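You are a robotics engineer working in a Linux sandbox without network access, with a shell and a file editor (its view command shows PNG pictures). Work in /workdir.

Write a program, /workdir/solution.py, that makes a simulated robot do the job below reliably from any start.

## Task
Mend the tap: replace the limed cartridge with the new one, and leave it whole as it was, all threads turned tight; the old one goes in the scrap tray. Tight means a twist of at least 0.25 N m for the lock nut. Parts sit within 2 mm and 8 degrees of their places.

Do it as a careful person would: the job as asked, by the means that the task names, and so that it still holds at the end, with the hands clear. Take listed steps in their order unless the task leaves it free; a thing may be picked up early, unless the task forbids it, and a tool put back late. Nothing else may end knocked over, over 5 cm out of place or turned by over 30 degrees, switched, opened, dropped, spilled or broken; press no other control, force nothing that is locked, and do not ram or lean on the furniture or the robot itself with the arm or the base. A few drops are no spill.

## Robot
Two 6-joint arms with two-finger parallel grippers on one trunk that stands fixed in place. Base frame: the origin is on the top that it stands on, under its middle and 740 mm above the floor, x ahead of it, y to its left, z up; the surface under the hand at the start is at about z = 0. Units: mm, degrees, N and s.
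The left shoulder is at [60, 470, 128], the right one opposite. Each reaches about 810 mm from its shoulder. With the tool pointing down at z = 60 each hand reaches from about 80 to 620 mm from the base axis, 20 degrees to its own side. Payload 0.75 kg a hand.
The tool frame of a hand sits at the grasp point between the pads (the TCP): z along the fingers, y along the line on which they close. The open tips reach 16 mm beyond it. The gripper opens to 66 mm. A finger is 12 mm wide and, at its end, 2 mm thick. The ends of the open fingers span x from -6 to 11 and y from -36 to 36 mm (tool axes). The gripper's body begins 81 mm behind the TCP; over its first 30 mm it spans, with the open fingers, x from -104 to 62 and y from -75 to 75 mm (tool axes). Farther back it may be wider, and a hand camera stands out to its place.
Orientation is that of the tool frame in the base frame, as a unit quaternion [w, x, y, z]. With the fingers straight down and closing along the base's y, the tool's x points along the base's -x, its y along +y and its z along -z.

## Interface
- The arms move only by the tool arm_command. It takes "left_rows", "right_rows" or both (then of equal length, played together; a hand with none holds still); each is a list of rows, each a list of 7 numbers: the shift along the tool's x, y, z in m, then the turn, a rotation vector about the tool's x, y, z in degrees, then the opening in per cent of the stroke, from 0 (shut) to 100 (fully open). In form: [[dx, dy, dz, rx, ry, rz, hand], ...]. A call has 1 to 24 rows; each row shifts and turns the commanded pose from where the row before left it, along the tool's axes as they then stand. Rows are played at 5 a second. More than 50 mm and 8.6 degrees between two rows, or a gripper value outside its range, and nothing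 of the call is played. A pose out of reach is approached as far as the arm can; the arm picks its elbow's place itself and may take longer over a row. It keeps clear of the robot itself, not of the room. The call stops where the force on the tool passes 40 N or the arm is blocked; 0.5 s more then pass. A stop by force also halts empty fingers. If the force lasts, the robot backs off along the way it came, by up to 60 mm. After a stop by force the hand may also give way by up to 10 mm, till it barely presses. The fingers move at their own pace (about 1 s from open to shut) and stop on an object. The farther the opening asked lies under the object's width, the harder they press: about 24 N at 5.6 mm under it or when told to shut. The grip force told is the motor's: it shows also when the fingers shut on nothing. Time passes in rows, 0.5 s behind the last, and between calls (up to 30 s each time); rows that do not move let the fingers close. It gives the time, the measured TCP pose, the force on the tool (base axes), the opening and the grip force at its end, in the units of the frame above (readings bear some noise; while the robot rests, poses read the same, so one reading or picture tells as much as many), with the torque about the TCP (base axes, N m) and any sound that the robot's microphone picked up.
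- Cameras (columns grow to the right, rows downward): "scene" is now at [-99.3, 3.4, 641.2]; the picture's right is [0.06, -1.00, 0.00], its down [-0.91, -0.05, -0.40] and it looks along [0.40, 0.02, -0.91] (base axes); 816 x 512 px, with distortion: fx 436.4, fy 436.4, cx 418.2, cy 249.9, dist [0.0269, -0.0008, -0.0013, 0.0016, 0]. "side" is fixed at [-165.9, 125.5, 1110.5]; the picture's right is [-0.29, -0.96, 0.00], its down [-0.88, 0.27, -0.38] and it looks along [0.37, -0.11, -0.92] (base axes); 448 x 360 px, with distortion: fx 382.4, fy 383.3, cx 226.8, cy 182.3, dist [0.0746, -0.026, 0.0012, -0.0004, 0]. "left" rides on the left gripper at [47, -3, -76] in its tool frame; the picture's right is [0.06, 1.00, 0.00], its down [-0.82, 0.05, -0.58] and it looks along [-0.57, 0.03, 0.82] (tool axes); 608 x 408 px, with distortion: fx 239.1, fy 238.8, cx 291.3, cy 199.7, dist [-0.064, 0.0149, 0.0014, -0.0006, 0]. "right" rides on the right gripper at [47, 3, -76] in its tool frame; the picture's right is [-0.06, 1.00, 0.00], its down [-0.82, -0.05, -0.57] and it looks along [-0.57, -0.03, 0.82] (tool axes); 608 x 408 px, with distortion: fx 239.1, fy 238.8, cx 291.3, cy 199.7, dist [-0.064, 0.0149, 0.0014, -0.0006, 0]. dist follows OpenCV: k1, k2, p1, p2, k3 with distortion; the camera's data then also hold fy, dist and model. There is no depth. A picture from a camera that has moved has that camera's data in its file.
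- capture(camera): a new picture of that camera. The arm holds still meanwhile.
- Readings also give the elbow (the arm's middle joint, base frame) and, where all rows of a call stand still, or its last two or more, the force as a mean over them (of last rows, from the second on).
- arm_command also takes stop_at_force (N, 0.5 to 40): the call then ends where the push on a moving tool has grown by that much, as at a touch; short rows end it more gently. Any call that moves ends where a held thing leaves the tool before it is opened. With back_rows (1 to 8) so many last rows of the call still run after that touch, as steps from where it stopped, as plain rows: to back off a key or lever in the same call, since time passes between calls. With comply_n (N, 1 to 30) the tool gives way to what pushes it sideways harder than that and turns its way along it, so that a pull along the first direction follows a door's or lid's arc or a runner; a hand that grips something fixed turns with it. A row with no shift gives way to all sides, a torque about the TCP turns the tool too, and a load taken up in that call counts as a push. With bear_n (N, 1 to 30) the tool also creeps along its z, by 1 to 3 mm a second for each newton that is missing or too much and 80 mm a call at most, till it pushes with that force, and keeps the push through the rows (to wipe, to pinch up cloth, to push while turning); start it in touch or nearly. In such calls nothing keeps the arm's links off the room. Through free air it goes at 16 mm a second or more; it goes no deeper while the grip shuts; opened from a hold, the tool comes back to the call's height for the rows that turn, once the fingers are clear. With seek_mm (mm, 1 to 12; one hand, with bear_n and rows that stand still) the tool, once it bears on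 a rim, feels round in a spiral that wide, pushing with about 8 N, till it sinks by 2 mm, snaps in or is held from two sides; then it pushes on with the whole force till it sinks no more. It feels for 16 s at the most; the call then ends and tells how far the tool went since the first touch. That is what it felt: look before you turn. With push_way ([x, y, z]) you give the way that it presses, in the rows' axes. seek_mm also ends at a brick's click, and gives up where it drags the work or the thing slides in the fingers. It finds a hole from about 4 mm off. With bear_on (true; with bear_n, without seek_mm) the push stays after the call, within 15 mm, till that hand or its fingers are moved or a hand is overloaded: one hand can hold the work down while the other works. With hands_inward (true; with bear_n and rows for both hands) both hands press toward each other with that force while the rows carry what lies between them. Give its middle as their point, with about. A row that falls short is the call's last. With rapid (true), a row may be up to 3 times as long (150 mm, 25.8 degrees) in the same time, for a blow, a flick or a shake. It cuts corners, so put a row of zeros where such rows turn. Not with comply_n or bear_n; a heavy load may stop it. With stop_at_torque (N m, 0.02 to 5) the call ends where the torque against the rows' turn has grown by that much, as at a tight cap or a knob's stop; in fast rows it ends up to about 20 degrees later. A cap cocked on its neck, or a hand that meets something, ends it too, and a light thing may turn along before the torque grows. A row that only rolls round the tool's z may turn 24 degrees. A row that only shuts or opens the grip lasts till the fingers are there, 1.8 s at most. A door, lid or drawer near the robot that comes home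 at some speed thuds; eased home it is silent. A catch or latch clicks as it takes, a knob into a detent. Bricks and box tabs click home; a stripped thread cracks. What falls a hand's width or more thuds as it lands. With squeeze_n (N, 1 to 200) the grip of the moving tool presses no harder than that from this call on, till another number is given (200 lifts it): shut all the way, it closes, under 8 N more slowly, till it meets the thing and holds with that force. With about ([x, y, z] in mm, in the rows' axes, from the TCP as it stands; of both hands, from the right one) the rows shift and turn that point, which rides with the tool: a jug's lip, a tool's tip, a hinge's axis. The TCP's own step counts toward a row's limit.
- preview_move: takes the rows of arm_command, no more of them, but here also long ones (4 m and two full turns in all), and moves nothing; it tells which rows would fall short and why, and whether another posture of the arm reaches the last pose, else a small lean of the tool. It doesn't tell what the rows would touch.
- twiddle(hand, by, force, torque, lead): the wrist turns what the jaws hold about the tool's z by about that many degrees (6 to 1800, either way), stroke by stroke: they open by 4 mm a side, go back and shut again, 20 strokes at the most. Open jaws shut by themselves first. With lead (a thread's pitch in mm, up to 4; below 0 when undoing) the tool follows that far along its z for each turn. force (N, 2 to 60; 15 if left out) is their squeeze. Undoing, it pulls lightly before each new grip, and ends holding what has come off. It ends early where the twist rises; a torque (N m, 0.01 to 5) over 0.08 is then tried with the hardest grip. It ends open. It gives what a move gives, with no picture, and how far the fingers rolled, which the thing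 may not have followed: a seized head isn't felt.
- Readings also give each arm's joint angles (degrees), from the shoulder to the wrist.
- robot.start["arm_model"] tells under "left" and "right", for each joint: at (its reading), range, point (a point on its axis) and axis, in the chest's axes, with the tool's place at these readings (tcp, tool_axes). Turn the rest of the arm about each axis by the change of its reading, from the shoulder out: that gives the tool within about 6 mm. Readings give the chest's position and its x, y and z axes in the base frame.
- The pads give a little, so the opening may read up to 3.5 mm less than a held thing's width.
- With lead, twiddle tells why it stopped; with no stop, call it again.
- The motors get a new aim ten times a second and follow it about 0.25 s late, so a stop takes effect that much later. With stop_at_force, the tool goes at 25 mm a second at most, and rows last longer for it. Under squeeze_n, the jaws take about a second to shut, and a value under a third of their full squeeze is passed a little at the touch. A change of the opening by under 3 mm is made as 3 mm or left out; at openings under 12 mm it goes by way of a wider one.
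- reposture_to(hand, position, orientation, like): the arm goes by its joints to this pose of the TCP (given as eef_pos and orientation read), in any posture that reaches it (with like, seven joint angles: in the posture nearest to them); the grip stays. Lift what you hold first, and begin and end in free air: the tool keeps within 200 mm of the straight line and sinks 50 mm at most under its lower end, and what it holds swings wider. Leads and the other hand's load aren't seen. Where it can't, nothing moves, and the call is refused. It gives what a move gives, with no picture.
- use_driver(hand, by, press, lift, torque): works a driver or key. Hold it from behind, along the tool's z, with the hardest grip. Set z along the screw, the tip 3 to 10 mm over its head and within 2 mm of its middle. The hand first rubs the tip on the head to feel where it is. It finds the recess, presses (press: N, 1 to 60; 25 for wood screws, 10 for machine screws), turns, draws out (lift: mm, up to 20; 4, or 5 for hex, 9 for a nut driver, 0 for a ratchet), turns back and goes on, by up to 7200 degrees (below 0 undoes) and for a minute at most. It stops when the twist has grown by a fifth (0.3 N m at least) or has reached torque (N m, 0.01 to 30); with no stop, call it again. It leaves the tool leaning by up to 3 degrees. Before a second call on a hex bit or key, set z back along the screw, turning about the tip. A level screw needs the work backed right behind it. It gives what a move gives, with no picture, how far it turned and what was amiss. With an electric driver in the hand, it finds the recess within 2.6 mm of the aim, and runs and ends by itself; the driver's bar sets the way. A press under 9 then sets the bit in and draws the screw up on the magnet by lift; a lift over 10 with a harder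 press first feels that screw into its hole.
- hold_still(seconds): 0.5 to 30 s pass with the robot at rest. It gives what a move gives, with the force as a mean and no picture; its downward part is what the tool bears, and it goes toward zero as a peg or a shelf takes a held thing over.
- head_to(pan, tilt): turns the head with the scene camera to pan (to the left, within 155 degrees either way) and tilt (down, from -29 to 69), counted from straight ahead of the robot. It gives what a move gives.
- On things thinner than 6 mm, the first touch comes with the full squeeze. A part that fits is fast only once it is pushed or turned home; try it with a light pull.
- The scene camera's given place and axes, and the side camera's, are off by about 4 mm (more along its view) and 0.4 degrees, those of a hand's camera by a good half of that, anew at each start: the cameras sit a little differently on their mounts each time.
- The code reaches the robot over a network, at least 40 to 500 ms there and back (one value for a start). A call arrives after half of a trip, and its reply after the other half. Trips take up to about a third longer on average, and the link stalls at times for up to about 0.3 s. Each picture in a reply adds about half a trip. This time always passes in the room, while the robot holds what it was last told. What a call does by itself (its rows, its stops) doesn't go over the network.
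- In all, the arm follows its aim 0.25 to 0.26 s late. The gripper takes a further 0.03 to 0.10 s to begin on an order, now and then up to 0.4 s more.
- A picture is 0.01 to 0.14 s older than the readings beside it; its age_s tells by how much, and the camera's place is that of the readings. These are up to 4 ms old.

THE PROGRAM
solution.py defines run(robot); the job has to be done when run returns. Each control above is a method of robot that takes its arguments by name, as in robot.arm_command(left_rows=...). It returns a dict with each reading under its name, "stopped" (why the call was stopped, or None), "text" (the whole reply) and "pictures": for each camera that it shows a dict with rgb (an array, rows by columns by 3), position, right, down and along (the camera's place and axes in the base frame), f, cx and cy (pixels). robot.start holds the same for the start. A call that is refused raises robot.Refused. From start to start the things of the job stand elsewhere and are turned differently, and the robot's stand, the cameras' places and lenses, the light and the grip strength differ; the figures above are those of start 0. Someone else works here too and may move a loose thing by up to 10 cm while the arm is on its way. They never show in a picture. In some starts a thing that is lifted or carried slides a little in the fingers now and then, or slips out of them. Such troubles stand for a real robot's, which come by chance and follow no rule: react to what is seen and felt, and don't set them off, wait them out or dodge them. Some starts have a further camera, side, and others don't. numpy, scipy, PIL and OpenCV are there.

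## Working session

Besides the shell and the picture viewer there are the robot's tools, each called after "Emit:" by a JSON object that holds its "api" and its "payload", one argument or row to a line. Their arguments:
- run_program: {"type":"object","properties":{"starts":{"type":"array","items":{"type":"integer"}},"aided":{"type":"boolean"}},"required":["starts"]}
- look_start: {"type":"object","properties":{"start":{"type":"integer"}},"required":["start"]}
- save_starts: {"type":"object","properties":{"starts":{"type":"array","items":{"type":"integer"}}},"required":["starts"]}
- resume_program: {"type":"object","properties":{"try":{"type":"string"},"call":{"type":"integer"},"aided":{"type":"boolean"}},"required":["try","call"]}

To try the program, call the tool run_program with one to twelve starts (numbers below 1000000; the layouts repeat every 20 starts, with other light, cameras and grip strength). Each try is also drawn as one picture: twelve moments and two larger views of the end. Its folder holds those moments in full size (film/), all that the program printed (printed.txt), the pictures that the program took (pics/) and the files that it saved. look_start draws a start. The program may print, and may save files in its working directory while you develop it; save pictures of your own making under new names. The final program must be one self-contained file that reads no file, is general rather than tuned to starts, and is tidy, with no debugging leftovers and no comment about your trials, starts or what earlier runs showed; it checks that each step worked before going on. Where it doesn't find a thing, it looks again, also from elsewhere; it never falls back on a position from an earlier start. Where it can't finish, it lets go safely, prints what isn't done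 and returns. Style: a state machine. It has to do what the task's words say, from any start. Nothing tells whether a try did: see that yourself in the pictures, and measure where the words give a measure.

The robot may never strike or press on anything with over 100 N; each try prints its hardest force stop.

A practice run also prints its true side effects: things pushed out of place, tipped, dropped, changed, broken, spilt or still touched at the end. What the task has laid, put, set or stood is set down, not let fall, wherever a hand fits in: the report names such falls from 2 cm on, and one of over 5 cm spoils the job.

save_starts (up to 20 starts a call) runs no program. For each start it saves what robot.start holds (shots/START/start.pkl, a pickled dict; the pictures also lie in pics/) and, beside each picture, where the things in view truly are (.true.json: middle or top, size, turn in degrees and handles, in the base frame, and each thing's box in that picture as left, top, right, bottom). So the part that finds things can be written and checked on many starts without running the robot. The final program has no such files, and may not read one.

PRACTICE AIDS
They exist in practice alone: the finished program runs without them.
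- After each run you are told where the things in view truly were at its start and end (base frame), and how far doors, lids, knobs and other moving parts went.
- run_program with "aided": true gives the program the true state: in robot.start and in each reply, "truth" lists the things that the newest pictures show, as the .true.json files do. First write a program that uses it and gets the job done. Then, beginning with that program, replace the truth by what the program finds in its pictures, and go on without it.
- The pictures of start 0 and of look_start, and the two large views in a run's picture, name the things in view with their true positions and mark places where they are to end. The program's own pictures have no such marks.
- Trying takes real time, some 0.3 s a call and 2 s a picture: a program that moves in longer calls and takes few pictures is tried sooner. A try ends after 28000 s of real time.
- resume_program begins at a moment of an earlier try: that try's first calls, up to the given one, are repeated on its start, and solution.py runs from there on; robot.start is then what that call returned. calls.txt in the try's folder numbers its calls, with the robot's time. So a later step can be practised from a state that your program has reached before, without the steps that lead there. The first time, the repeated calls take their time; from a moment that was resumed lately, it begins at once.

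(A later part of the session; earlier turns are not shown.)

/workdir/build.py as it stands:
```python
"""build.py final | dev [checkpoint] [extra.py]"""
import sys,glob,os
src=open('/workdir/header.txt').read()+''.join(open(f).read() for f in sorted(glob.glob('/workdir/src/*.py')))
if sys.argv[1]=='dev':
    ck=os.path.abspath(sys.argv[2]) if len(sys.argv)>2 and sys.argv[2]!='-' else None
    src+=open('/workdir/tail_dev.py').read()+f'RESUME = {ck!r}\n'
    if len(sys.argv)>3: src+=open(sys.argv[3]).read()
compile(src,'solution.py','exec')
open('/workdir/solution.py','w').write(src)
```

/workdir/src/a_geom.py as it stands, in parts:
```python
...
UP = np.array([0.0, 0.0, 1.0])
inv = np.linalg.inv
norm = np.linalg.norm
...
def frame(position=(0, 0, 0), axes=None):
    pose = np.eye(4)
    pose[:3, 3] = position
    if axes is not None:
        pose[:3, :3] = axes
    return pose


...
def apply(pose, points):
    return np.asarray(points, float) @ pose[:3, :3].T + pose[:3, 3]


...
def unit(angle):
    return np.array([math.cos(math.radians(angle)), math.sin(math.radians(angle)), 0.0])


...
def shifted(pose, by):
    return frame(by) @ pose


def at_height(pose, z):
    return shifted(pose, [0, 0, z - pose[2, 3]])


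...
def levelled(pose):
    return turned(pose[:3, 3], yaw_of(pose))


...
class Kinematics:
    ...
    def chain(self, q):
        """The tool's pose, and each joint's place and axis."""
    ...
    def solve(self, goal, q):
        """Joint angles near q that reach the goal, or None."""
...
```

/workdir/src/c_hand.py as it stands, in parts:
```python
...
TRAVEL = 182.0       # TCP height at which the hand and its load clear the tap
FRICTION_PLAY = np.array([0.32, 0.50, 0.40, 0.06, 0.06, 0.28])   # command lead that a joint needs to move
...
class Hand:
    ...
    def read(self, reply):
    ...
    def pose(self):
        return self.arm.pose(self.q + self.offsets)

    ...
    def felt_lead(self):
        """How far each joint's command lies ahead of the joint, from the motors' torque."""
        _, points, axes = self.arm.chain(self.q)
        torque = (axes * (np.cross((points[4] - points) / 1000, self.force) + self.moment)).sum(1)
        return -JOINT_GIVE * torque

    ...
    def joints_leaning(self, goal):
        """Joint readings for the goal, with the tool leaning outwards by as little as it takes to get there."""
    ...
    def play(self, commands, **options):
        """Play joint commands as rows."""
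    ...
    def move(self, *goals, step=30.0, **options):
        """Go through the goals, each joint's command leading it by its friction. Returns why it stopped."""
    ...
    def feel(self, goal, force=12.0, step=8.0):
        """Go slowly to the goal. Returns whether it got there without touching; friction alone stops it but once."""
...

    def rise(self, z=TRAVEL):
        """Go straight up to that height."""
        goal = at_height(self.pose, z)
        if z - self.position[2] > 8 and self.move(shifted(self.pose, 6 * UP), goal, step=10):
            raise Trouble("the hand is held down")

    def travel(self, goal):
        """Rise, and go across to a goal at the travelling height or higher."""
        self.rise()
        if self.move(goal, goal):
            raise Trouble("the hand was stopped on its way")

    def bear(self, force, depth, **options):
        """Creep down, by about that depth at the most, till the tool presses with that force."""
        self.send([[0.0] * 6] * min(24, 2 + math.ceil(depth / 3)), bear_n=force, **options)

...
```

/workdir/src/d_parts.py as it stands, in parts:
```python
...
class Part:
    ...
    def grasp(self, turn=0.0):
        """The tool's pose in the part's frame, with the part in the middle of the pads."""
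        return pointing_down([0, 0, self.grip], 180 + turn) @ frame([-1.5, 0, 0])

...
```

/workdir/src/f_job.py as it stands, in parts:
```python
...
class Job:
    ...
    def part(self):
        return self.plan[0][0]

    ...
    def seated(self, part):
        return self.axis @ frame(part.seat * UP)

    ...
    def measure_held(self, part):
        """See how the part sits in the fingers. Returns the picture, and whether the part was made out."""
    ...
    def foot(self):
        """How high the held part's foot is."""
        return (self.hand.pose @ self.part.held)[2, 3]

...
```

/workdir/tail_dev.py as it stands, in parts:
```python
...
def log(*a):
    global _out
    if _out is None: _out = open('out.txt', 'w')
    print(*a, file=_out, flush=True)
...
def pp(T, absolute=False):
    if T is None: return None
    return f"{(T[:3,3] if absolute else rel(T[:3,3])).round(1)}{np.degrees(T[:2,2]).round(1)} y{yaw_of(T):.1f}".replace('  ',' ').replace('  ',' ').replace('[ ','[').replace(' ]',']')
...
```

Emit:
{"api": "resume_program", "payload": {
  "try": "034_start9",
  "call": 211,
  "aided": true
}}

```text
start 9: the program ran to its end; ended at 689 s after 123 calls; force stops 0; side effects: mx nut is still touched; picture: runs/036_start9/film.png
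truly, at the start (base frame, mm): cartridge middle [340.0, 116.0, 40.0], turned 75.0 degrees; dome cover middle [238.0, 170.0, 95.0], turned -90.0 degrees; tap lever middle [204.0, 170.0, 132.0], turned -90.0 degrees; scrap tray top [231.0, -19.0, 4.0], turned -109.0 degrees; toilet roll middle [418.0, -450.0, 49.0], turned -11.0 degrees; leaflet middle [529.0, 116.0, 133.0], turned -87.0 degrees
truly, at the end (base frame, mm): cartridge middle [238.0, 170.0, 93.0], turned -88.0 degrees; pressure ring middle [238.0, 170.0, 100.0], turned -115.0 degrees; dome cover middle [358.0, 420.0, 19.0], turned -90.0 degrees; tap lever middle [292.0, 314.0, 17.0], turned -90.0 degrees; lock nut middle [236.0, 171.0, 129.0], turned -33.0 degrees; limed cartridge middle [233.0, -17.0, 44.0], turned -89.0 degrees; scrap tray top [231.0, -19.0, 4.0], turned -109.0 degrees; scrap tray middle [231.0, -19.0, 15.0], turned -109.0 degrees; leaflet middle [529.0, 116.0, 133.0], turned -87.0 degrees; toilet roll middle [418.0, -450.0, 49.0], turned -11.0 degrees
```

```bash
cd /workdir && grep -a '^###\|sight_round' runs/036_start9/out.txt | cut -c1-130
```

```text
      sight_round lock nut: [2.9 0.1 22.1][0.3 0.1] y-180.0 (0.76, 0.84, True)
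### --- 0 kind 0 off [0.03 1.17] [-0.2 1.7 92.1][0. 0.1] y0.3 [ 0. -2.  1.]
### touch [0.2 2. 89.9][-0.1 0.3] y0.3 [-1.  1.  6.]
### spiral [0.2 0.5 89.4][-0.1 0.4] y0.3 [-1. -2.  1.]
### after [0.4 0.5 87.7][-0.2 0.3] y0.3 [-0. -3.  3.]
      sight_round lock nut: [2.7 0.1 22.2][0.7 0.1] y-180.0 (0.76, 0.78, True)
### --- 1 kind 1 off [-0.93  1.17] [0. 2.4 93.5][-0.1 5.] y-0.2 [-1. -0. -4.]
### touch [1.6 -0.3 94.1][-0.4 5.7] y-0.2 [ 0. -1. -2.]
### slid [2.9 -3. 92.][-0.2 5.3] y-0.0 [-5. 12.  3.]
### righted [2.7 -3.3 89.9][0. -0.1] y0.3 [-5. 11.  2.]
### eased [2.7 -3.4 89.9][-0. 0.1] y0.3 [ 1. -0.  4.]
      sight_round lock nut: [2.5 -0.1 22.4][0.8 0.5] y-180.0 (0.77, 0.8, True)
### --- 2 kind 0 off [-0.49 -0.2 ] [-0.4 0.1 92.8][0.2 -0.2] y0.3 [-0. -1.  2.]
### touch [-0.3 0.1 87.7][0.1 -0.] y0.3 [-0. -1.  1.]
### spiral [-0.2 0.4 82.8][0.3 -0.1] y0.6 [ 1. -2.  4.]
### after [0. 0.5 83.][0.1 -0.2] y0.5 [ 1. -2.  5.]
      sight_round lock nut: [2.9 -0. 22.][0.6 0.6] y-180.0 (0.75, 0.79, True)
### --- 3 kind 1 off [ 0.85 -0.24] [-0.4 0.8 93.][0.1 4.8] y-0.3 [ 2. -2. -2.]
### touch [0.7 -1.2 92.4][-0.3 5.3] y-0.4 [ 3. -1. -0.]
### slid [1.1 -3.9 92.1][-0.3 4.9] y-0.1 [-4. 10.  6.]
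### righted [1.4 -4.1 90.][0.2 -0.3] y0.3 [-2.  9.  3.]
### eased [1.4 -3.9 90.][-0. -0.1] y0.3 [ 2. -2.  4.]
      sight_round lock nut: [2.5 -0.1 22.4][0.6 1.] y-180.0 (0.77, 0.77, True)
### --- 4 kind 0 off [ 0.13 -1.23] [0.5 -0.5 90.7][0.4 -0.4] y-0.1 [ 0.  0. -4.]
### touch [1. -3.7 91.6][-0.2 0.2] y0.1 [ 1. -2. -2.]
### spiral [2.3 -2.4 90.][-0.5 0.4] y0.1 [-0.  1. -1.]
### after [2.5 -3.2 89.9][-0.7 0.6] y0.1 [-1.  1.  4.]
      sight_round lock nut: [2.6 -0. 22.2][1.3 0.8] y-180.0 (0.75, 0.77, True)
### --- 5 kind 1 off [0.66 0.1 ] [1.3 1.4 93.5][0. 5.1] y-0.0 [ 1. -2. -3.]
### touch [3.4 -1.4 94.3][-0.5 5.9] y0.0 [ 1. -2. -1.]
### slid [3.7 -2.7 92.1][-0.2 5.2] y0.5 [-6. 12.  6.]
### righted [3.2 -3.3 90.][0.3 0.2] y0.9 [-6. 12.  4.]
### eased [3.1 -3.3 90.1][0.2 0.3] y0.8 [0. 0. 4.]
      sight_round lock nut: [2.7 -0. 22.1][1.4 0.7] y-180.0 (0.74, 0.76, True)
### --- 6 kind 0 off [-0.44  0.75] [-0.3 1.1 93.][-0.2 -0.] y-0.1 [0. 0. 0.]
### touch [0.1 1.5 90.][-0. 0.1] y-0.0 [-1.  1.  6.]
### spiral [0.3 0.4 84.7][0.1 0.4] y-0.1 [ 0. -3.  1.]
### after [-0. 0. 83.2][0.1 0.3] y-0.2 [-1. -3.  8.]
      sight_round lock nut: [2.6 -0.1 22.3][1.3 1.] y-180.0 (0.73, 0.76, True)
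### --- 7 kind 1 off [-0.51 -0.12] [-1.1 1.1 95.5][0.3 5.] y0.1 [ 0. -1.  1.]
### touch [-1.3 0.2 91.4][0.3 5.] y0.2 [-1.  2.  5.]
### slid [-1. -0.6 91.4][0.5 4.] y0.1 [-4. 10.  6.]
### righted [-1.5 -3.7 89.7][0.6 -0.7] y0.2 [-3.  8.  5.]
### eased [-1.4 -3.8 89.7][0.4 -0.6] y0.1 [ 2. -3.  3.]
      sight_round lock nut: [2.6 -0.1 22.4][1.1 1.2] y-180.0 (0.75, 0.76, True)
### --- 8 kind 0 off [-0.95 -0.25] [-1.8 -0.2 91.9][-0. -0.1] y-0.1 [ 3. -5. -2.]
### touch [-1.6 -1.5 90.6][-0.4 0.3] y-0.0 [ 2. -3.  0.]
### spiral [-0.4 0.3 87.8][-0.5 0.5] y0.3 [1. 0. 1.]
### after [0.1 -0.5 85.3][-0.5 0.5] y0.3 [ 0. -0.  2.]
      sight_round lock nut: [2.7 -0.1 22.3][0.9 0.9] y-180.0 (0.74, 0.77, True)
### --- 9 kind 1 off [-0.77 -0.62] [-0.7 0.9 92.6][-0.1 4.9] y0.4 [ 3. -5.  1.]
### touch [-0.3 0.4 90.7][-0.4 5.3] y0.4 [ 2. -2.  1.]
### slid [0.6 -0.2 88.9][-0.2 4.6] y1.2 [-6. 13.  8.]
### righted [0.5 -0.5 84.1][0.4 -0.6] y1.2 [-3. 10. -0.]
### eased [0.2 0.1 83.2][0.3 -0.5] y1.1 [ 1. -1.  5.]
      sight_round lock nut: [2.8 0.1 22.2][0.5 0.3] y-180.0 (0.75, 0.77, True)
### --- 10 kind 0 off [ 0.65 -0.57] [0.8 -0.9 94.7][0.1 -0.1] y-0.4 [-0. -1.  2.]
### touch [0.9 -0.8 89.9][0.1 -0.2] y-0.4 [-0. -1.  3.]
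### spiral [0.1 0.2 83.1][0.4 -0.3] y-0.3 [-0. -2.  0.]
### after [0.1 0.1 83.1][0.4 -0.4] y-0.3 [-1. -1.  5.]
      sight_round lock nut: [2.7 0.1 22.3][0.1 0.1] y-180.0 (0.77, 0.81, True)
### --- 11 kind 1 off [-0.04  1.25] [-0.2 2.9 93.7][-0. 4.8] y0.2 [-1. -1.  1.]
### touch [0.6 2.6 90.][-0.1 4.9] y0.3 [ 0. -0.  2.]
### slid [0.6 -0.2 89.][0.3 4.3] y0.4 [-4.  8.  4.]
### righted [0.4 -0.5 85.6][1. -0.8] y0.4 [-3.  6. -1.]
### eased [0.1 -0. 83.1][0.9 -0.6] y0.4 [ 2. -4.  4.]
      sight_round lock nut: [2.7 0.1 22.5][-0.5 -0.4] y-180.0 (0.74, 0.76, True)
```

```bash
cd /workdir && grep -a -B9 -A8 '^### --- 4' runs/036_start9/out.txt | cut -c1-150; echo ......; grep -a -B7 -A3 '^### --- 5' runs/036_start9/out.txt | cut -c1-150;  echo ......; grep -a -B7 -A8 '^### --- 6' runs/036_start9/out.txt | cut -c1-150
```

```text
### eased [1.4 -3.9 90.][-0. -0.1] y0.3 [ 2. -2.  4.]
 [252] l7 sforce=12 [-1.2 -5.4 147.4][0.3 -1.] y-179.6 F=[ 0 -1 -5] Mz=0.09 w=46.7  
  [253] LOOK lock nut=[  3.7  -2.9 140. ]/-32.0
      sight_round lock nut: [2.5 -0.1 22.4][0.6 1.] y-180.0 (0.77, 0.77, True)
 [254] l2  [-2.5 -2.4 135.6][0.3 -1.1] y180.0 F=[ 1 -2  0] Mz=0.02 w=46.7  
 [255] l3  [-2.2 -1.3 120.2][0.3 -0.5] y-179.6 F=[ 1 -1  2] Mz=-0.03 w=46.7  
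 [256] l1  [-3.8 -0.8 115.4][0.7 -0.9] y179.7 F=[ 2 -6 -1] Mz=-0.01 w=46.7  
 [257] l1  [-2.3 0.4 110.8][0.1 -0.3] y180.0 F=[-3  4 -2] Mz=0.04 w=46.7  
 [258] l1  [-2.1 -0.4 113.1][0.2 -0.6] y179.9 F=[ 0  0 -4] Mz=-0.07 w=46.7  
### --- 4 kind 0 off [ 0.13 -1.23] [0.5 -0.5 90.7][0.4 -0.4] y-0.1 [ 0.  0. -4.]
 [259] l5 bear_n=2 [-1.9 -3.4 114.][0.8 -1.2] y-179.9 F=[ 1 -2 -2] Mz=-0.05 w=46.7  
### touch [1. -3.7 91.6][-0.2 0.2] y0.1 [ 1. -2. -2.]
 [260] l24 bear_n=2 [-0.6 -1.9 112.4][1.1 -1.5] y-179.9 F=[ 0  1 -1] Mz=-0.02 w=46.7  
### spiral [2.3 -2.4 90.][-0.5 0.4] y0.1 [-0.  1. -1.]
 [261] l4 bear_n=2 [-0.6 -2.7 112.2][1.3 -1.6] y-179.9 F=[-1  1  4] Mz=-0.03 w=46.7  
### after [2.5 -3.2 89.9][-0.7 0.6] y0.1 [-1.  1.  4.]
 [262] l6 sforce=12 [-0.8 -3.8 145.7][0.7 -1.] y179.3 F=[-2  1 -3] Mz=0.03 w=46.7  
  [263] LOOK lock nut=[  3.7  -0.9 139. ]/-34.0
......
  [263] LOOK lock nut=[  3.7  -0.9 139. ]/-34.0
      sight_round lock nut: [2.6 -0. 22.2][1.3 0.8] y-180.0 (0.75, 0.77, True)
 [264] l2  [-2.1 3.5 136.7][1.6 -5.8] y179.7 F=[ 2 -5 -1] Mz=0.04 w=46.7  
 [265] l3  [-2.1 3. 124.7][1.4 -5.8] y-179.4 F=[1 0 2] Mz=-0.11 w=46.7  
 [266] l2  [-2.6 4.1 118.1][1.5 -6.] y-179.9 F=[1 0 2] Mz=0.03 w=46.7  
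 [267] l1  [-4.4 3.6 113.3][1. -5.3] y179.6 F=[ 0  2 -1] Mz=0.06 w=46.7  
 [268] l1  [-1.9 3.6 115.5][1.3 -5.9] y180.0 F=[ 1 -2 -3] Mz=-0.09 w=46.7  
### --- 5 kind 1 off [0.66 0.1 ] [1.3 1.4 93.5][0. 5.1] y-0.0 [ 1. -2. -3.]
 [269] l5 bear_n=2 [0.1 1.1 116.2][1.8 -6.7] y-180.0 F=[ 1 -2 -1] Mz=-0.05 w=46.7  
### touch [3.4 -1.4 94.3][-0.5 5.9] y0.0 [ 1. -2. -1.]
 [270] l5 bear_n=2 [0.5 -0.4 114.][1.5 -6.] y-179.5 F=[-6 12  6] Mz=-0.09 w=46.7  
......
 [273] l6 sforce=12 [2.1 -3.3 147.3][0.8 -1.1] y-179.4 F=[ 0 -1 -4] Mz=-0.01 w=46.7  
  [274] LOOK lock nut=[  6.7   0.1 139. ]/-32.0
      sight_round lock nut: [2.7 -0. 22.1][1.4 0.7] y-180.0 (0.74, 0.76, True)
 [275] l2  [-3.7 -0. 133.5][1. -0.6] y-179.9 F=[ 3 -4 -1] Mz=-0.01 w=46.7  
 [276] l2  [-3.5 0.5 123.][1.5 -0.5] y-179.9 F=[0 2 0] Mz=-0.04 w=46.7  
 [277] l2  [-3.9 0.5 118.2][1.6 -0.5] y-179.9 F=[ 0 -1  0] Mz=0.07 w=46.7  
 [278] l1  [-3.6 1.3 115.][1.6 -0.7] y179.8 F=[0 0 0] Mz=0.04 w=46.7  
### --- 6 kind 0 off [-0.44  0.75] [-0.3 1.1 93.][-0.2 -0.] y-0.1 [0. 0. 0.]
 [279] l5 bear_n=2 [-3.1 1.8 112.][1.4 -0.8] y179.9 F=[-1  1  6] Mz=0.03 w=46.7  
### touch [0.1 1.5 90.][-0. 0.1] y-0.0 [-1.  1.  6.]
 [280] l24 bear_n=2 [-2.9 0.8 106.7][1.3 -1.1] y179.9 F=[ 0 -3  1] Mz=0.0 w=46.7  
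### spiral [0.3 0.4 84.7][0.1 0.4] y-0.1 [ 0. -3.  1.]
 [281] l4 bear_n=2 [-3.2 0.4 105.3][1.3 -1.] y179.8 F=[-1 -3  8] Mz=0.01 w=46.7  
### after [-0. 0. 83.2][0.1 0.3] y-0.2 [-1. -3.  8.]
 [282] l8 sforce=12 [-2.8 0.1 107.8][1.6 -1.4] y179.7 F=[-1  0  1] Mz=-0.02 w=46.7 STOP row 1 (left hand): the force on the tool changed by as  {'stop
 [283] l7 sforce=12 [-4.1 2.2 138.4][-0.1 0.4] y179.4 F=[-1  0 -4] Mz=-0.06 w=46.7  
```

```bash
cd /workdir && cat > x3.py <<'E'
def EXTRA(job):
    h=job.hand; part=job.nut; rng=np.random.default_rng(2)
    job.look_round=lambda: None
    h.travel(at_height(job.seated(part)@part.grasp(),TRAVEL)); job.measure_held(part)
    def st(tag,g=None): 
        p=h.pose@part.held
        log('###',tag,pp(p) if g is None else (p[:3,3]-g).round(1),h.force.round(0))
    def dither(goal,kind):
        q=h.joints_leaning(goal)
        if kind==0: w=[1.5*(1-(i//2)/11)*(-1)**(i//2) for i in range(24)]
        elif kind==1: w=[2.0*(1-i/14)*(-1)**i for i in range(15)]
        else: w=[1.4*(1-(i//2)/7)*(-1)**(i//2) for i in range(16)]
        h.play([q+FRICTION_PLAY*v for v in w]); h.lead=np.zeros(6)
    for k in range(12):
        off=rng.uniform(-1,1,2); kind=k%3
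        def aim(z): return job.axis@frame([off[0],off[1],z])@inv(part.held)
        g=(job.axis@frame([off[0],off[1],95]))[:3,3]
        h.move(aim(112),step=8); h.move(aim(102),step=5); h.move(aim(97),step=5)
        st(f'--- {k} kind {kind} off {off}',g)
        for i in range(3):
            dither(aim(95),kind); st('dither',g)
        h.bear(2,9); st('touch')
        for j in range(2):
            if job.foot()<85: break
            base=h.q+h.lead; cmds=[]
            for i in range(1,25):
                rad=1.3*i/24*(1 if i<23 else .3); a=i*2*np.pi/7
                cmds.append(base+np.array([0,0,0,rad*np.cos(a),rad*np.sin(a),0]))
            h.play(cmds,bear_n=2); h.lead=h.felt_lead(); st('spiral')
            h.bear(2,6); st('after')
        h.feel(at_height(levelled(h.pose)@frame(axes=np.diag([-1.,1,-1])),142),step=5)
        job.measure_held(part)
E
python3 build.py dev runs/034_start9/ck_211.pkl x3.py
```

```text
(no output)
```

Emit:
{"api": "resume_program", "payload": {
  "try": "034_start9",
  "call": 211,
  "aided": true
}}

```text
start 9: the program ran to its end; ended at 919 s after 158 calls; force stops 0; side effects: mx nut is still touched; picture: runs/037_start9/film.png
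truly, at the start (base frame, mm): cartridge middle [340.0, 116.0, 40.0], turned 75.0 degrees; dome cover middle [238.0, 170.0, 95.0], turned -90.0 degrees; tap lever middle [204.0, 170.0, 132.0], turned -90.0 degrees; scrap tray top [231.0, -19.0, 4.0], turned -109.0 degrees; toilet roll middle [418.0, -450.0, 49.0], turned -11.0 degrees; leaflet middle [529.0, 116.0, 133.0], turned -87.0 degrees
truly, at the end (base frame, mm): cartridge middle [238.0, 170.0, 93.0], turned -86.0 degrees; pressure ring middle [239.0, 170.0, 100.0], turned -100.0 degrees; dome cover middle [358.0, 420.0, 19.0], turned -90.0 degrees; tap lever middle [292.0, 314.0, 17.0], turned -90.0 degrees; lock nut middle [241.0, 169.0, 135.0], turned -34.0 degrees; limed cartridge middle [233.0, -17.0, 44.0], turned -89.0 degrees; scrap tray top [231.0, -19.0, 4.0], turned -109.0 degrees; scrap tray middle [231.0, -19.0, 15.0], turned -109.0 degrees; leaflet middle [529.0, 116.0, 133.0], turned -87.0 degrees; toilet roll middle [418.0, -450.0, 49.0], turned -11.0 degrees
```

```bash
cd /workdir && grep -a '^###' runs/037_start9/out.txt | cut -c5-100 | sed 's/  */ /g' | tr '\n' '|' | sed 's/|---/\n---/g'
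```

```text
--- 0 kind 0 off [-0.48 -0.4 ] [-1. -0.4 2.1] [-1. -1. 1.]|dither [ 0.7 -0.7 -1. ] [ 1. -2. -1.]|dither [-0.8 -0. -0.2] [-0. -1. -2.]|dither [-1. 1. -0.] [ 0. -1. -0.]|touch [-0.3 -1.7 95.1][-0.2 0.5] y-0.1 [ 0. -1. 0.]|spiral [1.1 1.5 94.][-0.2 0.] y0.1 [-0. 1. 1.]|after [1.3 1.1 93.8][-0.3 0.1] y0.1 [-0. 2. 6.]|spiral [1. 1.1 93.9][-0.4 0.] y-0.3 [-0. -1. 1.]|after [1. 1.1 93.9][-0.4 0.] y-0.4 [-0. 0. 4.]
--- 1 kind 1 off [ 0.63 -0.82] [-0.6 0. 2.6] [ 1. -1. 2.]|dither [-0.2 -0.9 0. ] [-0. -1. -1.]|dither [ 0.2 1.6 -2.2] [-0. 0. -2.]|dither [-0.7 -0.2 -0.9] [-0. -0. -3.]|touch [1.2 -3.3 94.4][-0.1 0.5] y-0.1 [-0. -0. -0.]|spiral [3.2 0.6 89.8][-0.2 -0.] y-0.0 [ 0. 2. -1.]|after [3.7 -0.1 89.5][-0.3 0.1] y-0.1 [-0. 1. 7.]|spiral [3.6 0.3 89.7][-0.4 -0.1] y-0.3 [-0. -0. -1.]|after [4. -0.6 89.6][-0.5 0.2] y-0.3 [-2. -0. 8.]
--- 2 kind 2 off [0.2 0.46] [0.3 0.1 1.8] [-0. -0. 1.]|dither [-1.1 0.8 -0.5] [-1. 2. -2.]|dither [ 0.4 -0.2 0.3] [ 0. 0. -1.]|dither [ 0.4 -1.3 -0.2] [ 0. -0. -2.]|touch [1.4 -2.4 94.4][-0.4 0.7] y-0.2 [ 0. -1. 1.]|spiral [2.8 0.9 89.9][-0.4 0.1] y0.1 [ 1. -0. 0.]|after [3.4 -0.2 89.8][-0.6 0.4] y0.1 [1. 1. 7.]|spiral [3.8 1.4 89.9][-0.6 0.1] y-0.1 [-1. -1. 0.]|after [4.2 0.6 89.5][-0.7 0.2] y-0.2 [-0. -1. 6.]
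--- 3 kind 0 off [-0.62 -0.89] [1.7 0.2 1. ] [ 0. -1. 1.]|dither [-0.9 2. -1.2] [-1. 0. -1.]|dither [ 1. -1.2 0.7] [ 0. -2. -2.]|dither [-0.2 1.2 -0.3] [-1. 1. -2.]|touch [0.4 -2.2 94.8][-0.2 0.3] y0.3 [ 2. -1. -0.]|spiral [1.5 0. 88.7][-0.4 0.1] y0.3 [-1. 1. -1.]|after [1.7 -0.5 88.5][-0.4 0.2] y0.3 [-1. 2. 6.]|spiral [1.4 0.3 88.5][-0.3 -0.] y0.2 [-1. -0. -1.]|after [2.4 -0.2 88.4][-0.6 0.1] y0.2 [-1. 1. 7.]
--- 4 kind 1 off [-0.45 0.31] [-0.5 -0.6 1.9] [-0. 0. 1.]|dither [-0.6 0.6 -1.4] [-1. -0. -2.]|dither [-0.1 1. -1.1] [ 1. -2. -1.]|dither [-0.3 0.8 1.1] [-1. 1. -3.]|touch [0.8 -1.9 96.4][-0.1 0.7] y0.2 [ 1. -1. 1.]|spiral [3. 1. 90.1][-0.1 0.3] y0.5 [-1. 3. -2.]|after [3.8 -0.1 90.][-0.3 0.6] y0.5 [-1. 3. 6.]|spiral [3.7 1. 90.][-0.3 0.3] y0.3 [-1. 1. 0.]|after [4.1 0.2 89.9][-0.5 0.4] y0.3 [-1. 1. 6.]
--- 5 kind 2 off [ 0.12 -0.7 ] [0.7 1. 2.4] [ 1. -1. 1.]|dither [ 0.4 0.5 -0.9] [-0. -2. -1.]|dither [0.1 0.6 0.3] [ 0. 0. -0.]|dither [-0.2 0.5 -0.8] [-0. 0. -2.]|touch [1.2 -2.8 94.2][-0.2 0.5] y0.0 [ 1. -1. 0.]|spiral [2.6 0.8 90.][-0.2 -0.2] y0.1 [-1. 1. -0.]|after [3.5 -1.1 89.8][-0.4 0.2] y0.0 [-1. -0. 2.]|spiral [2.4 1. 89.6][-0.1 -0.2] y-0.0 [-0. 1. -0.]|after [4. 0.2 89.5][-0.6 -0.1] y-0.1 [-0. 1. 6.]
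--- 6 kind 0 off [-0.13 0.34] [0.7 0.8 2.6] [-0. -0. 1.]|dither [-1.9 0.1 -0.6] [-2. 3. -2.]|dither [ 1.2 -0.6 0.2] [ 0. -0. -1.]|dither [-0.5 1.3 -0.8] [-0. 2. -3.]|touch [0.3 -1.1 94.5][-0.3 0.4] y0.1 [-0. 0. 0.]|spiral [2.6 -0.1 89.7][-0.5 0.2] y0.3 [ 1. -1. 0.]|after [2.6 -0.2 89.5][-0.5 0.3] y0.3 [ 1. -2. 8.]|spiral [1.9 1.5 89.6][-0.4 -0.1] y0.3 [-0. 1. -0.]|after [2.6 0.9 89.3][-0.5 0.] y0.2 [0. 1. 6.]
--- 7 kind 1 off [-0.15 0.27] [-0.5 0.4 2.1] [1. 0. 1.]|dither [ 0.3 0. -1.7] [ 1. -1. -2.]|dither [ 0.2 -1.3 1.3] [ 2. -3. -1.]|dither [-0.3 1.6 -1.1] [ 0. -2. -2.]|touch [0.6 -0.2 94.][0. 0.4] y-0.0 [ 0. -2. 1.]|spiral [1.8 2.3 89.7][-0. -0.1] y0.2 [ 0. 0. -0.]|after [2.7 1.2 89.6][-0.3 0.3] y0.2 [-0. -0. 4.]|spiral [2.2 2.5 89.5][-0.5 -0.3] y-0.2 [-0. 1. 1.]|after [2.8 2.3 89.5][-0.6 -0.3] y-0.3 [-0. 0. 5.]
--- 8 kind 2 off [0.93 0.37] [0.3 0.1 2. ] [ 1. -0. 1.]|dither [ 0.2 1.9 -1.5] [ 0. 0. -2.]|dither [ 0.9 -2. 0.7] [ 0. -2. -1.]|dither [-0.5 0.8 -0.6] [-0. 2. -2.]|touch [1.4 -0.8 94.6][-0.1 0.2] y-0.2 [ 1. -0. 1.]|spiral [3.5 1.2 89.8][-0.2 -0.1] y0.1 [-0. -1. 1.]|after [3.9 0.3 89.8][-0.3 0.1] y0.1 [ 0. -0. 4.]|spiral [3.3 1.5 89.7][-0.5 -0.3] y-0.2 [0. 0. 2.]|after [3.3 1.5 89.7][-0.5 -0.3] y-0.2 [-0. 0. 4.]
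--- 9 kind 0 off [-0.22 -0.63] [-0.3 0. 0.5] [ 3. -4. -1.]|dither [ 1.1 0.2 -0.3] [ 1. -1. 0.]|dither [-0.6 0.9 -0.7] [-1. 2. -2.]|dither [-0.1 -0.1 0.4] [-1. -0. -1.]|touch [0.8 -3.3 95.4][-0.3 0.9] y-0.3 [ 2. -1. 1.]|spiral [1. 0.8 89.6][0. 0.] y-0.1 [-1. 1. -0.]|after [3. -1.6 89.8][-0.5 0.6] y-0.2 [-1. -1. 6.]|spiral [2. 0.9 89.6][-0.2 0.] y-0.1 [-1. -0. -1.]|after [2.6 -0. 89.6][-0.4 0.2] y-0.2 [-1. 1. 7.]
--- 10 kind 1 off [-0.31 0.02] [-0.6 1.1 1.4] [-0. 2. 0.]|dither [-0.7 -0.8 -0.9] [ 0. -1. -2.]|dither [-1.1 0.9 0.3] [-1. 1. -1.]|dither [ 1. -0.1 0.9] [ 0. 0. -1.]|touch [1.9 -3.4 95.8][-0.4 1.] y-0.1 [-0. -1. 1.]|spiral [3.8 0.7 90.2][-0.4 0.4] y0.1 [-0. 2. -0.]|after [4.1 -0.9 89.6][-0.5 0.6] y-0.0 [-1. 1. 7.]|spiral [3.6 1.2 89.9][-0.5 0.1] y0.1 [-2. 2. -1.]|after [4.3 -0.2 89.8][-0.8 0.3] y-0.0 [-1. 2. 6.]
--- 11 kind 2 off [0.78 0.55] [0.9 0.3 1.9] [-1. -2. 1.]|dither [-0.8 1.3 -1.8] [-1. 1. -3.]|dither [-0.3 -1. 0.2] [-0. 1. -2.]|dither [ 1.2 1.3 -0.3] [ 0. 2. -1.]|touch [2.9 -0.5 94.7][-0.4 0.5] y-0.0 [-2. 2. 1.]|spiral [4.1 0.9 89.9][-0.4 0.1] y0.0 [ 0. -1. 0.]|after [4.1 -0.5 89.8][-0.5 0.4] y-0.2 [-1. -0. 7.]|spiral [3.9 1. 89.7][-0.5 -0.] y0.0 [-1. -0. -0.]|after [4.2 0.5 89.7][-0.6 0.1] y-0.0 [-2. 1. 6.]|
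```

```bash
cd /workdir && python3 - <<'E'
s=open('src/c_hand.py').read()
s=s.replace('''    def rise(self, z=TRAVEL):''','''    def aimed(self, q, point, aim):
        """The command for the joints q, with the wrist, which has little friction, steering a point over the aim."""
        pose, points, axes = self.arm.chain(q + self.offsets)
        tip = apply(pose, point)
        sway = np.radians(np.cross(axes[3:5], tip - points[3:5]))[:, :2].T
        command = q + self.lead
        command[3:5] = q[3:5] + np.linalg.solve(sway, (aim - tip)[:2])
        return command

    def lower(self, aim, point=(0, 0, 0), firm=5.0):
        """Let a point of the tool sink to the aim, unless it stays that far behind its command. Tells which."""
        behind = 0.0
        for _ in range(30):
            tip = apply(self.pose, point)
            drop = np.clip(tip[2] - aim[2], 0, 2.5)
            if drop < 0.7 and (behind or norm((tip - aim)[:2]) < 0.5):
                return True
            q = self.arm.solve(shifted(self.pose, -drop * UP), self.q + self.offsets)
            if q is None or behind > firm - 1 or self.play([self.aimed(q - self.offsets, point, aim)] * 2):
                break
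            behind = max(0.01, behind + drop - tip[2] + apply(self.pose, point)[2])
        return False

    def grope(self, aim, point, radius):
        """Rub a point of the tool round the aim in a widening spiral, pressing as before."""
        spiral = [radius * i / 22 * unit(50 * i) for i in range(1, 23)] + [np.zeros(3)] * 2
        self.play([self.aimed(self.q, point, aim + by) for by in spiral])

    def rise(self, z=TRAVEL):''')
open('src/c_hand.py','w').write(s)
E
cat > x3.py <<'E'
def EXTRA(job):
    h=job.hand; part=job.nut; rng=np.random.default_rng(2)
    job.look_round=lambda: None
    h.travel(at_height(job.seated(part)@part.grasp(),TRAVEL)); job.measure_held(part)
    def st(tag,g=None): 
        p=h.pose@part.held
        log('###',tag,pp(p) if g is None else (p[:3,3]-g).round(1),h.force.round(0))
    for k in range(12):
        off=(k%4)*0.6*unit(rng.uniform(0,360))
        def aim(z): return job.axis@frame([off[0],off[1],z])@inv(part.held)
        def at(z): return apply(job.axis,[off[0],off[1],z])
        h.move(aim(112),step=8); h.move(aim(102),step=5)
        st(f'--- {k} off {off[:2].round(1)}',at(102))
        point=part.held[:3,3]
        r=h.lower(at(93),point); st(f'hover {r}',at(93))
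        for rad in (0,2.5,3.5,5):
            if rad: h.grope(at(0),point,rad); st('grope')
            if rad==0 or job.foot()<z-1.2:
                r=h.lower(at(83.5),point); st(f'low {r}')
                if r: break
            z=job.foot()
        h.feel(at_height(levelled(h.pose)@frame(axes=np.diag([-1.,1,-1])),142),step=5)
        job.measure_held(part)
E
python3 build.py dev runs/034_start9/ck_211.pkl x3.py
```

```text
(no output)
```

Emit:
{"api": "resume_program", "payload": {
  "try": "034_start9",
  "call": 211,
  "aided": true
}}

```text
start 9: the program ran to its end; ended at 820 s after 167 calls; force stops 0; side effects: mx nut is still touched; picture: runs/038_start9/film.png
truly, at the start (base frame, mm): cartridge middle [340.0, 116.0, 40.0], turned 75.0 degrees; dome cover middle [238.0, 170.0, 95.0], turned -90.0 degrees; tap lever middle [204.0, 170.0, 132.0], turned -90.0 degrees; scrap tray top [231.0, -19.0, 4.0], turned -109.0 degrees; toilet roll middle [418.0, -450.0, 49.0], turned -11.0 degrees; leaflet middle [529.0, 116.0, 133.0], turned -87.0 degrees
truly, at the end (base frame, mm): cartridge middle [238.0, 170.0, 93.0], turned -87.0 degrees; pressure ring middle [239.0, 171.0, 100.0], turned -111.0 degrees; dome cover middle [358.0, 420.0, 19.0], turned -90.0 degrees; tap lever middle [292.0, 314.0, 17.0], turned -90.0 degrees; lock nut middle [241.0, 172.0, 132.0], turned -35.0 degrees; limed cartridge middle [233.0, -17.0, 44.0], turned -89.0 degrees; scrap tray top [231.0, -19.0, 4.0], turned -109.0 degrees; scrap tray middle [231.0, -19.0, 15.0], turned -109.0 degrees; leaflet middle [529.0, 116.0, 133.0], turned -87.0 degrees; toilet roll middle [418.0, -450.0, 49.0], turned -11.0 degrees; airer arm middle [498.0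, -170.0, 6.0], turned 6.0 degrees
```

```bash
cd /workdir && grep -a '^###' runs/038_start9/out.txt | cut -c5-100 | sed 's/  */ /g;s/\]\[[^]]*\] y[-0-9.]*/]/' | tr '\n' '|' | sed 's/|---/\n---/g'; echo; grep -a -A22 '^### --- 2' runs/038_start9/out.txt | cut -c1-120
```

```text
--- 0 off [-0. 0.] [-0.1 0.6 -1.7] [ 3. -4. -0.]|hover False [0.4 0.5 1.7] [ 1. -2. 1.]|low False [0.3 -0.9 90.3] [-2. 1. 11.]|grope [0.2 -0.7 90.3] [-1. -1. 11.]|grope [-0.2 0.2 84.3] [ 2. -4. 1.]|low True [0.1 -0.1 83.4] [-1. -0. 2.]
--- 1 off [-0.2 0.6] [ 0.8 0.9 -0.8] [ 1. -1. 0.]|hover True [-0.5 0.3 0.1] [-0. 1. 0.]|low True [-0. -0.3 83.2] [ 1. -3. 6.]
--- 2 off [ 0.5 -1.1] [ 0.4 0.3 -0.5] [ 1. -1. 1.]|hover True [-0.1 -0.6 -0.2] [ 0. -1. 1.]|low False [0.1 -1.3 89.9] [-0. 0. 9.]|grope [0.1 -1.1 90.] [-1. 0. 9.]|grope [0.1 -1.3 89.7] [-2. 2. 9.]|grope [-0.1 0.2 83.2] [ 0. -1. -1.]|low True [-0.1 0.2 83.2] [-2. 2. 0.]
--- 3 off [1.5 1. ] [-1.5 -0.2 -3.8] [-1. -1. 1.]|hover True [-0.8 0.6 -0.1] [ 0. -0. 2.]|low False [1.1 1.2 90.1] [ 1. -1. 11.]|grope [1.2 0.8 90.] [-1. 1. 9.]|grope [1.2 0.8 89.8] [-1. 2. 10.]|grope [1.8 0.2 89.] [-0. 2. 7.]
--- 4 off [-0. -0.] [ 0.7 -0.1 1.6] [ 0. -1. 2.]|hover True [0.7 0.1 0.5] [1. 0. 1.]|low False [0.6 0.6 89.9] [-1. -0. 12.]|grope [0.8 0.6 89.8] [-0. 2. 9.]|grope [1.1 0.2 89.4] [ 0. -2. 10.]|grope [0.3 0.1 83.] [ 2. -3. -1.]|low True [0.3 0.1 83.] [ 2. -3. -1.]
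--- 5 off [-0.1 -0.6] [1.8 0. 0.7] [-0. -1. 1.]|hover True [ 0.2 -0.9 -0.7] [-0. -1. 0.]|low False [1. -0.6 89.9] [-1. 2. 9.]|grope [1.1 -0.8 89.9] [-0. -2. 12.]|grope [1.2 -0.4 89.8] [-2. 3. 11.]|grope [-0. -0.2 82.8] [-2. 1. -1.]|low True [-0. -0.2 82.8] [-2. 1. -1.]
--- 6 off [0.5 1.1] [ 0.4 -0.1 -4. ] [ 2. -1. 1.]|hover True [ 0.1 0.1 -0.2] [ 0. -1. 2.]|low False [0.7 1. 90.1] [ 1. -0. 11.]|grope [1.1 0.3 90.] [ 1. -1. 9.]|grope [1.6 0.2 89.] [ 0. -1. 7.]|grope [0.7 0.5 84.] [ 2. -3. 0.]|low True [1. 0.3 83.5] [-2. 1. 3.]
--- 7 off [1.7 0.6] [-1. -0.1 0.6] [ 1. -1. 1.]|hover True [ 0.6 -0.8 0.4] [ 0. -1. 1.]|low False [2.9 1.4 89.8] [-0. 1. 12.]|grope [3.4 1.2 89.8] [-2. 2. 11.]|grope [4.2 0.2 89.6] [ 0. -0. 13.]|grope [4.5 0.1 89.6] [-1. -0. 7.]
--- 8 off [-0. 0.] [ 2.7 0.8 -3.9] [ 0. -1. 2.]|hover True [0.4 0.7 0.6] [ 2. -1. 0.]|low False [1.1 -0.8 89.8] [-1. -1. 14.]|grope [1. -0.6 89.7] [ 0. -2. 10.]|grope [1.1 -0.5 89.6] [-1. 2. 10.]|grope [1.3 -0.1 88.6] [-1. -0. 12.]
--- 9 off [-0.3 -0.5] [ 2. 0.4 -0.1] [-1. -1. 2.]|hover True [ 0.6 -0.2 0.4] [ 0. -2. 1.]|low False [0.2 -0.8 89.8] [-1. -0. 11.]|grope [0.4 -0.8 89.8] [-1. 0. 11.]|grope [1. -0.9 89.8] [-2. -1. 9.]|grope [2.2 -0.5 89.6] [0. 2. 9.]
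--- 10 off [-1.1 -0.5] [-1.1 -0.4 0.9] [-1. -0. 1.]|hover True [0.9 0.2 0.2] [ 1. -0. 1.]|low True [-0.2 0.1 82.8] [ 1. -2. 2.]
--- 11 off [1.1 1.5] [1.1 0.9 0.4] [ 1. -1. 0.]|hover True [0.9 0.6 0.4] [1. 0. 1.]|low False [2.6 1.7 89.5] [-0. 1. 10.]|grope [3. 1.3 89.6] [ 0. -0. 7.]|grope [3.2 0.8 89.4] [-1. 2. 6.]|grope [4. 0.9 89.5] [-2. 3. 7.]|
### --- 2 off [ 0.5 -1.1] [ 0.4  0.3 -0.5] [ 1. -1.  1.]
 [245] l2  [-2.3 -0.1 121.6][0.1 -1.1] y-179.6 F=[ 0 -1  1] Mz=-0.06 w=46.7  
 [246] l2  [-1.4 -1.6 119.2][0.2 -1.3] y-179.4 F=[ 0 -1  2] Mz=-0.05 w=46.7  
 [247] l2  [-3.1 -0.7 116.7][-0.2 -1.2] y-179.4 F=[ 0 -1  1] Mz=0.03 w=46.7  
 [248] l2  [-2.5 -1.4 115.4][-0.1 -1.3] y-179.4 F=[ 0 -1  1] Mz=0.03 w=46.7  
### hover True [-0.1 -0.6 -0.2] [ 0. -1.  1.]
 [249] l2  [-3. -0.7 113.1][-0.1 -1.3] y-179.4 F=[1 0 1] Mz=0.04 w=46.7  
 [250] l2  [-2.7 -1. 112.6][-0.1 -1.3] y-179.4 F=[0 1 8] Mz=0.04 w=46.7  
 [251] l2  [-2.7 -0.9 112.6][-0. -1.4] y-179.4 F=[0 0 9] Mz=0.01 w=46.7  
### low False [0.1 -1.3 89.9][0.4 0.1] y0.6 [-0.  0.  9.]
 [252] l24  [-2.7 -0.8 112.6][0. -1.3] y-179.5 F=[-1  0  9] Mz=0.03 w=46.7  
### grope [0.1 -1.1 90.][0.3 0.1] y0.5 [-1.  0.  9.]
 [253] l24  [-2.8 -0.9 112.4][0.1 -1.3] y-179.5 F=[-2  2  9] Mz=0.0 w=46.7  
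### grope [0.1 -1.3 89.7][0.3 -0.] y0.5 [-2.  2.  9.]
 [254] l24  [-3. 0.3 105.9][0.1 -0.5] y-179.8 F=[ 0 -1 -1] Mz=-0.08 w=46.7  
### grope [-0.1 0.2 83.2][0.3 -0.7] y0.2 [ 0. -1. -1.]
 [255] l2  [-3. 0.3 105.9][0.1 -0.5] y-179.8 F=[-2  2  0] Mz=-0.05 w=46.7  
### low True [-0.1 0.2 83.2][0.3 -0.7] y0.2 [-2.  2.  0.]
 [256] l8 sforce=12 [-3.6 0.1 139.9][-0.3 0.2] y-179.9 F=[ 1  0 -4] Mz=-0.03 w=46.7  
  [257] LOOK lock nut=[  1.7   3.1 132. ]/-33.0
      sight_round lock nut: [3.1 0. 22.7][0.1 0.4] y-180.0 (0.76, 0.76, True)
 [258] l1  [0.6 0.7 135.9][0.3 -0.5] y-179.8 F=[ 2 -5 -1] Mz=0.06 w=46.7  
 [259] l3  [-3. 0.9 120.9][-0.2 -0.] y179.7 F=[-1 -1  1] Mz=0.01 w=46.7  
```

```bash
cd /workdir && cat > x4.py <<'E'
def EXTRA(job):
    h=job.hand; part=job.nut
    job.look_round=lambda: None
    h.travel(at_height(job.seated(part)@part.grasp(),TRAVEL)); h.move(at_height(h.pose,160),step=5)
    for j,s in ((4,.15),(3,.15),(0,.2),(1,.25),(2,.25)):
        c0=h.q+h.lead; q0=h.q.copy(); out=[]; oth=[]
        for v in (1,2,3,4,3,2,1,0,-1,-2,-3,-4,-4,4,4,0):
            c=c0.copy(); c[j]+=v*s
            h.play([c,c]); out.append(f'{v*s:.2f}:{(h.q-q0)[j]:.2f}'); oth.append(np.delete(h.q-q0,j))
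        log('### J',j+1,' '.join(out),'others',np.ptp(oth,axis=0).round(2))
    # contact
    def at(z): return apply(job.axis,[2.0,0,z])
    point=part.held[:3,3]; job.measure_held(part); point=part.held[:3,3]
    h.move(job.axis@frame([2,0,100])@inv(part.held),step=5)
    h.lower(at(92),point)
    for i in range(12):
        q=h.arm.solve(shifted(h.pose,-1.0*UP),h.q+h.offsets)-h.offsets
        c=h.aimed(h.q,point,at(0)); c[:3]+=(q-h.q)[:3]
        h.play([c,c,c,c]); log('### down',pp(h.pose@part.held),h.force,h.lead.round(2),h.felt_lead().round(2))
    for i in range(12):
        q=h.arm.solve(shifted(h.pose,1.5*UP),h.q+h.offsets)-h.offsets
        c=h.aimed(h.q,point,at(0)); c[:3]+=(q-h.q)[:3]
        h.play([c,c,c,c]); log('### up',pp(h.pose@part.held),h.force,h.lead.round(2),h.felt_lead().round(2))
E
python3 build.py dev runs/034_start9/ck_211.pkl x4.py
```

```text
(no output)
```

Emit:
{"api": "resume_program", "payload": {
  "try": "034_start9",
  "call": 211,
  "aided": true
}}

```text
start 9: the program ran to its end; ended at 622 s after 110 calls; force stops 0; side effects: mx nut is still touched; picture: runs/039_start9/film.png
truly, at the start (base frame, mm): cartridge middle [340.0, 116.0, 40.0], turned 75.0 degrees; dome cover middle [238.0, 170.0, 95.0], turned -90.0 degrees; tap lever middle [204.0, 170.0, 132.0], turned -90.0 degrees; scrap tray top [231.0, -19.0, 4.0], turned -109.0 degrees; toilet roll middle [418.0, -450.0, 49.0], turned -11.0 degrees; leaflet middle [529.0, 116.0, 133.0], turned -87.0 degrees
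truly, at the end (base frame, mm): cartridge middle [238.0, 170.0, 93.0], turned -86.0 degrees; pressure ring middle [239.0, 170.0, 100.0], turned -109.0 degrees; dome cover middle [358.0, 420.0, 19.0], turned -90.0 degrees; tap lever middle [292.0, 314.0, 17.0], turned -90.0 degrees; lock nut middle [242.0, 168.0, 106.0], turned -32.0 degrees; limed cartridge middle [233.0, -17.0, 44.0], turned -89.0 degrees; scrap tray top [231.0, -19.0, 4.0], turned -109.0 degrees; scrap tray middle [231.0, -19.0, 15.0], turned -109.0 degrees; leaflet middle [529.0, 116.0, 133.0], turned -87.0 degrees; toilet roll middle [418.0, -450.0, 49.0], turned -11.0 degrees; airer arm middle [498.0, -170.0, 6.0], turned 6.0 degrees
```

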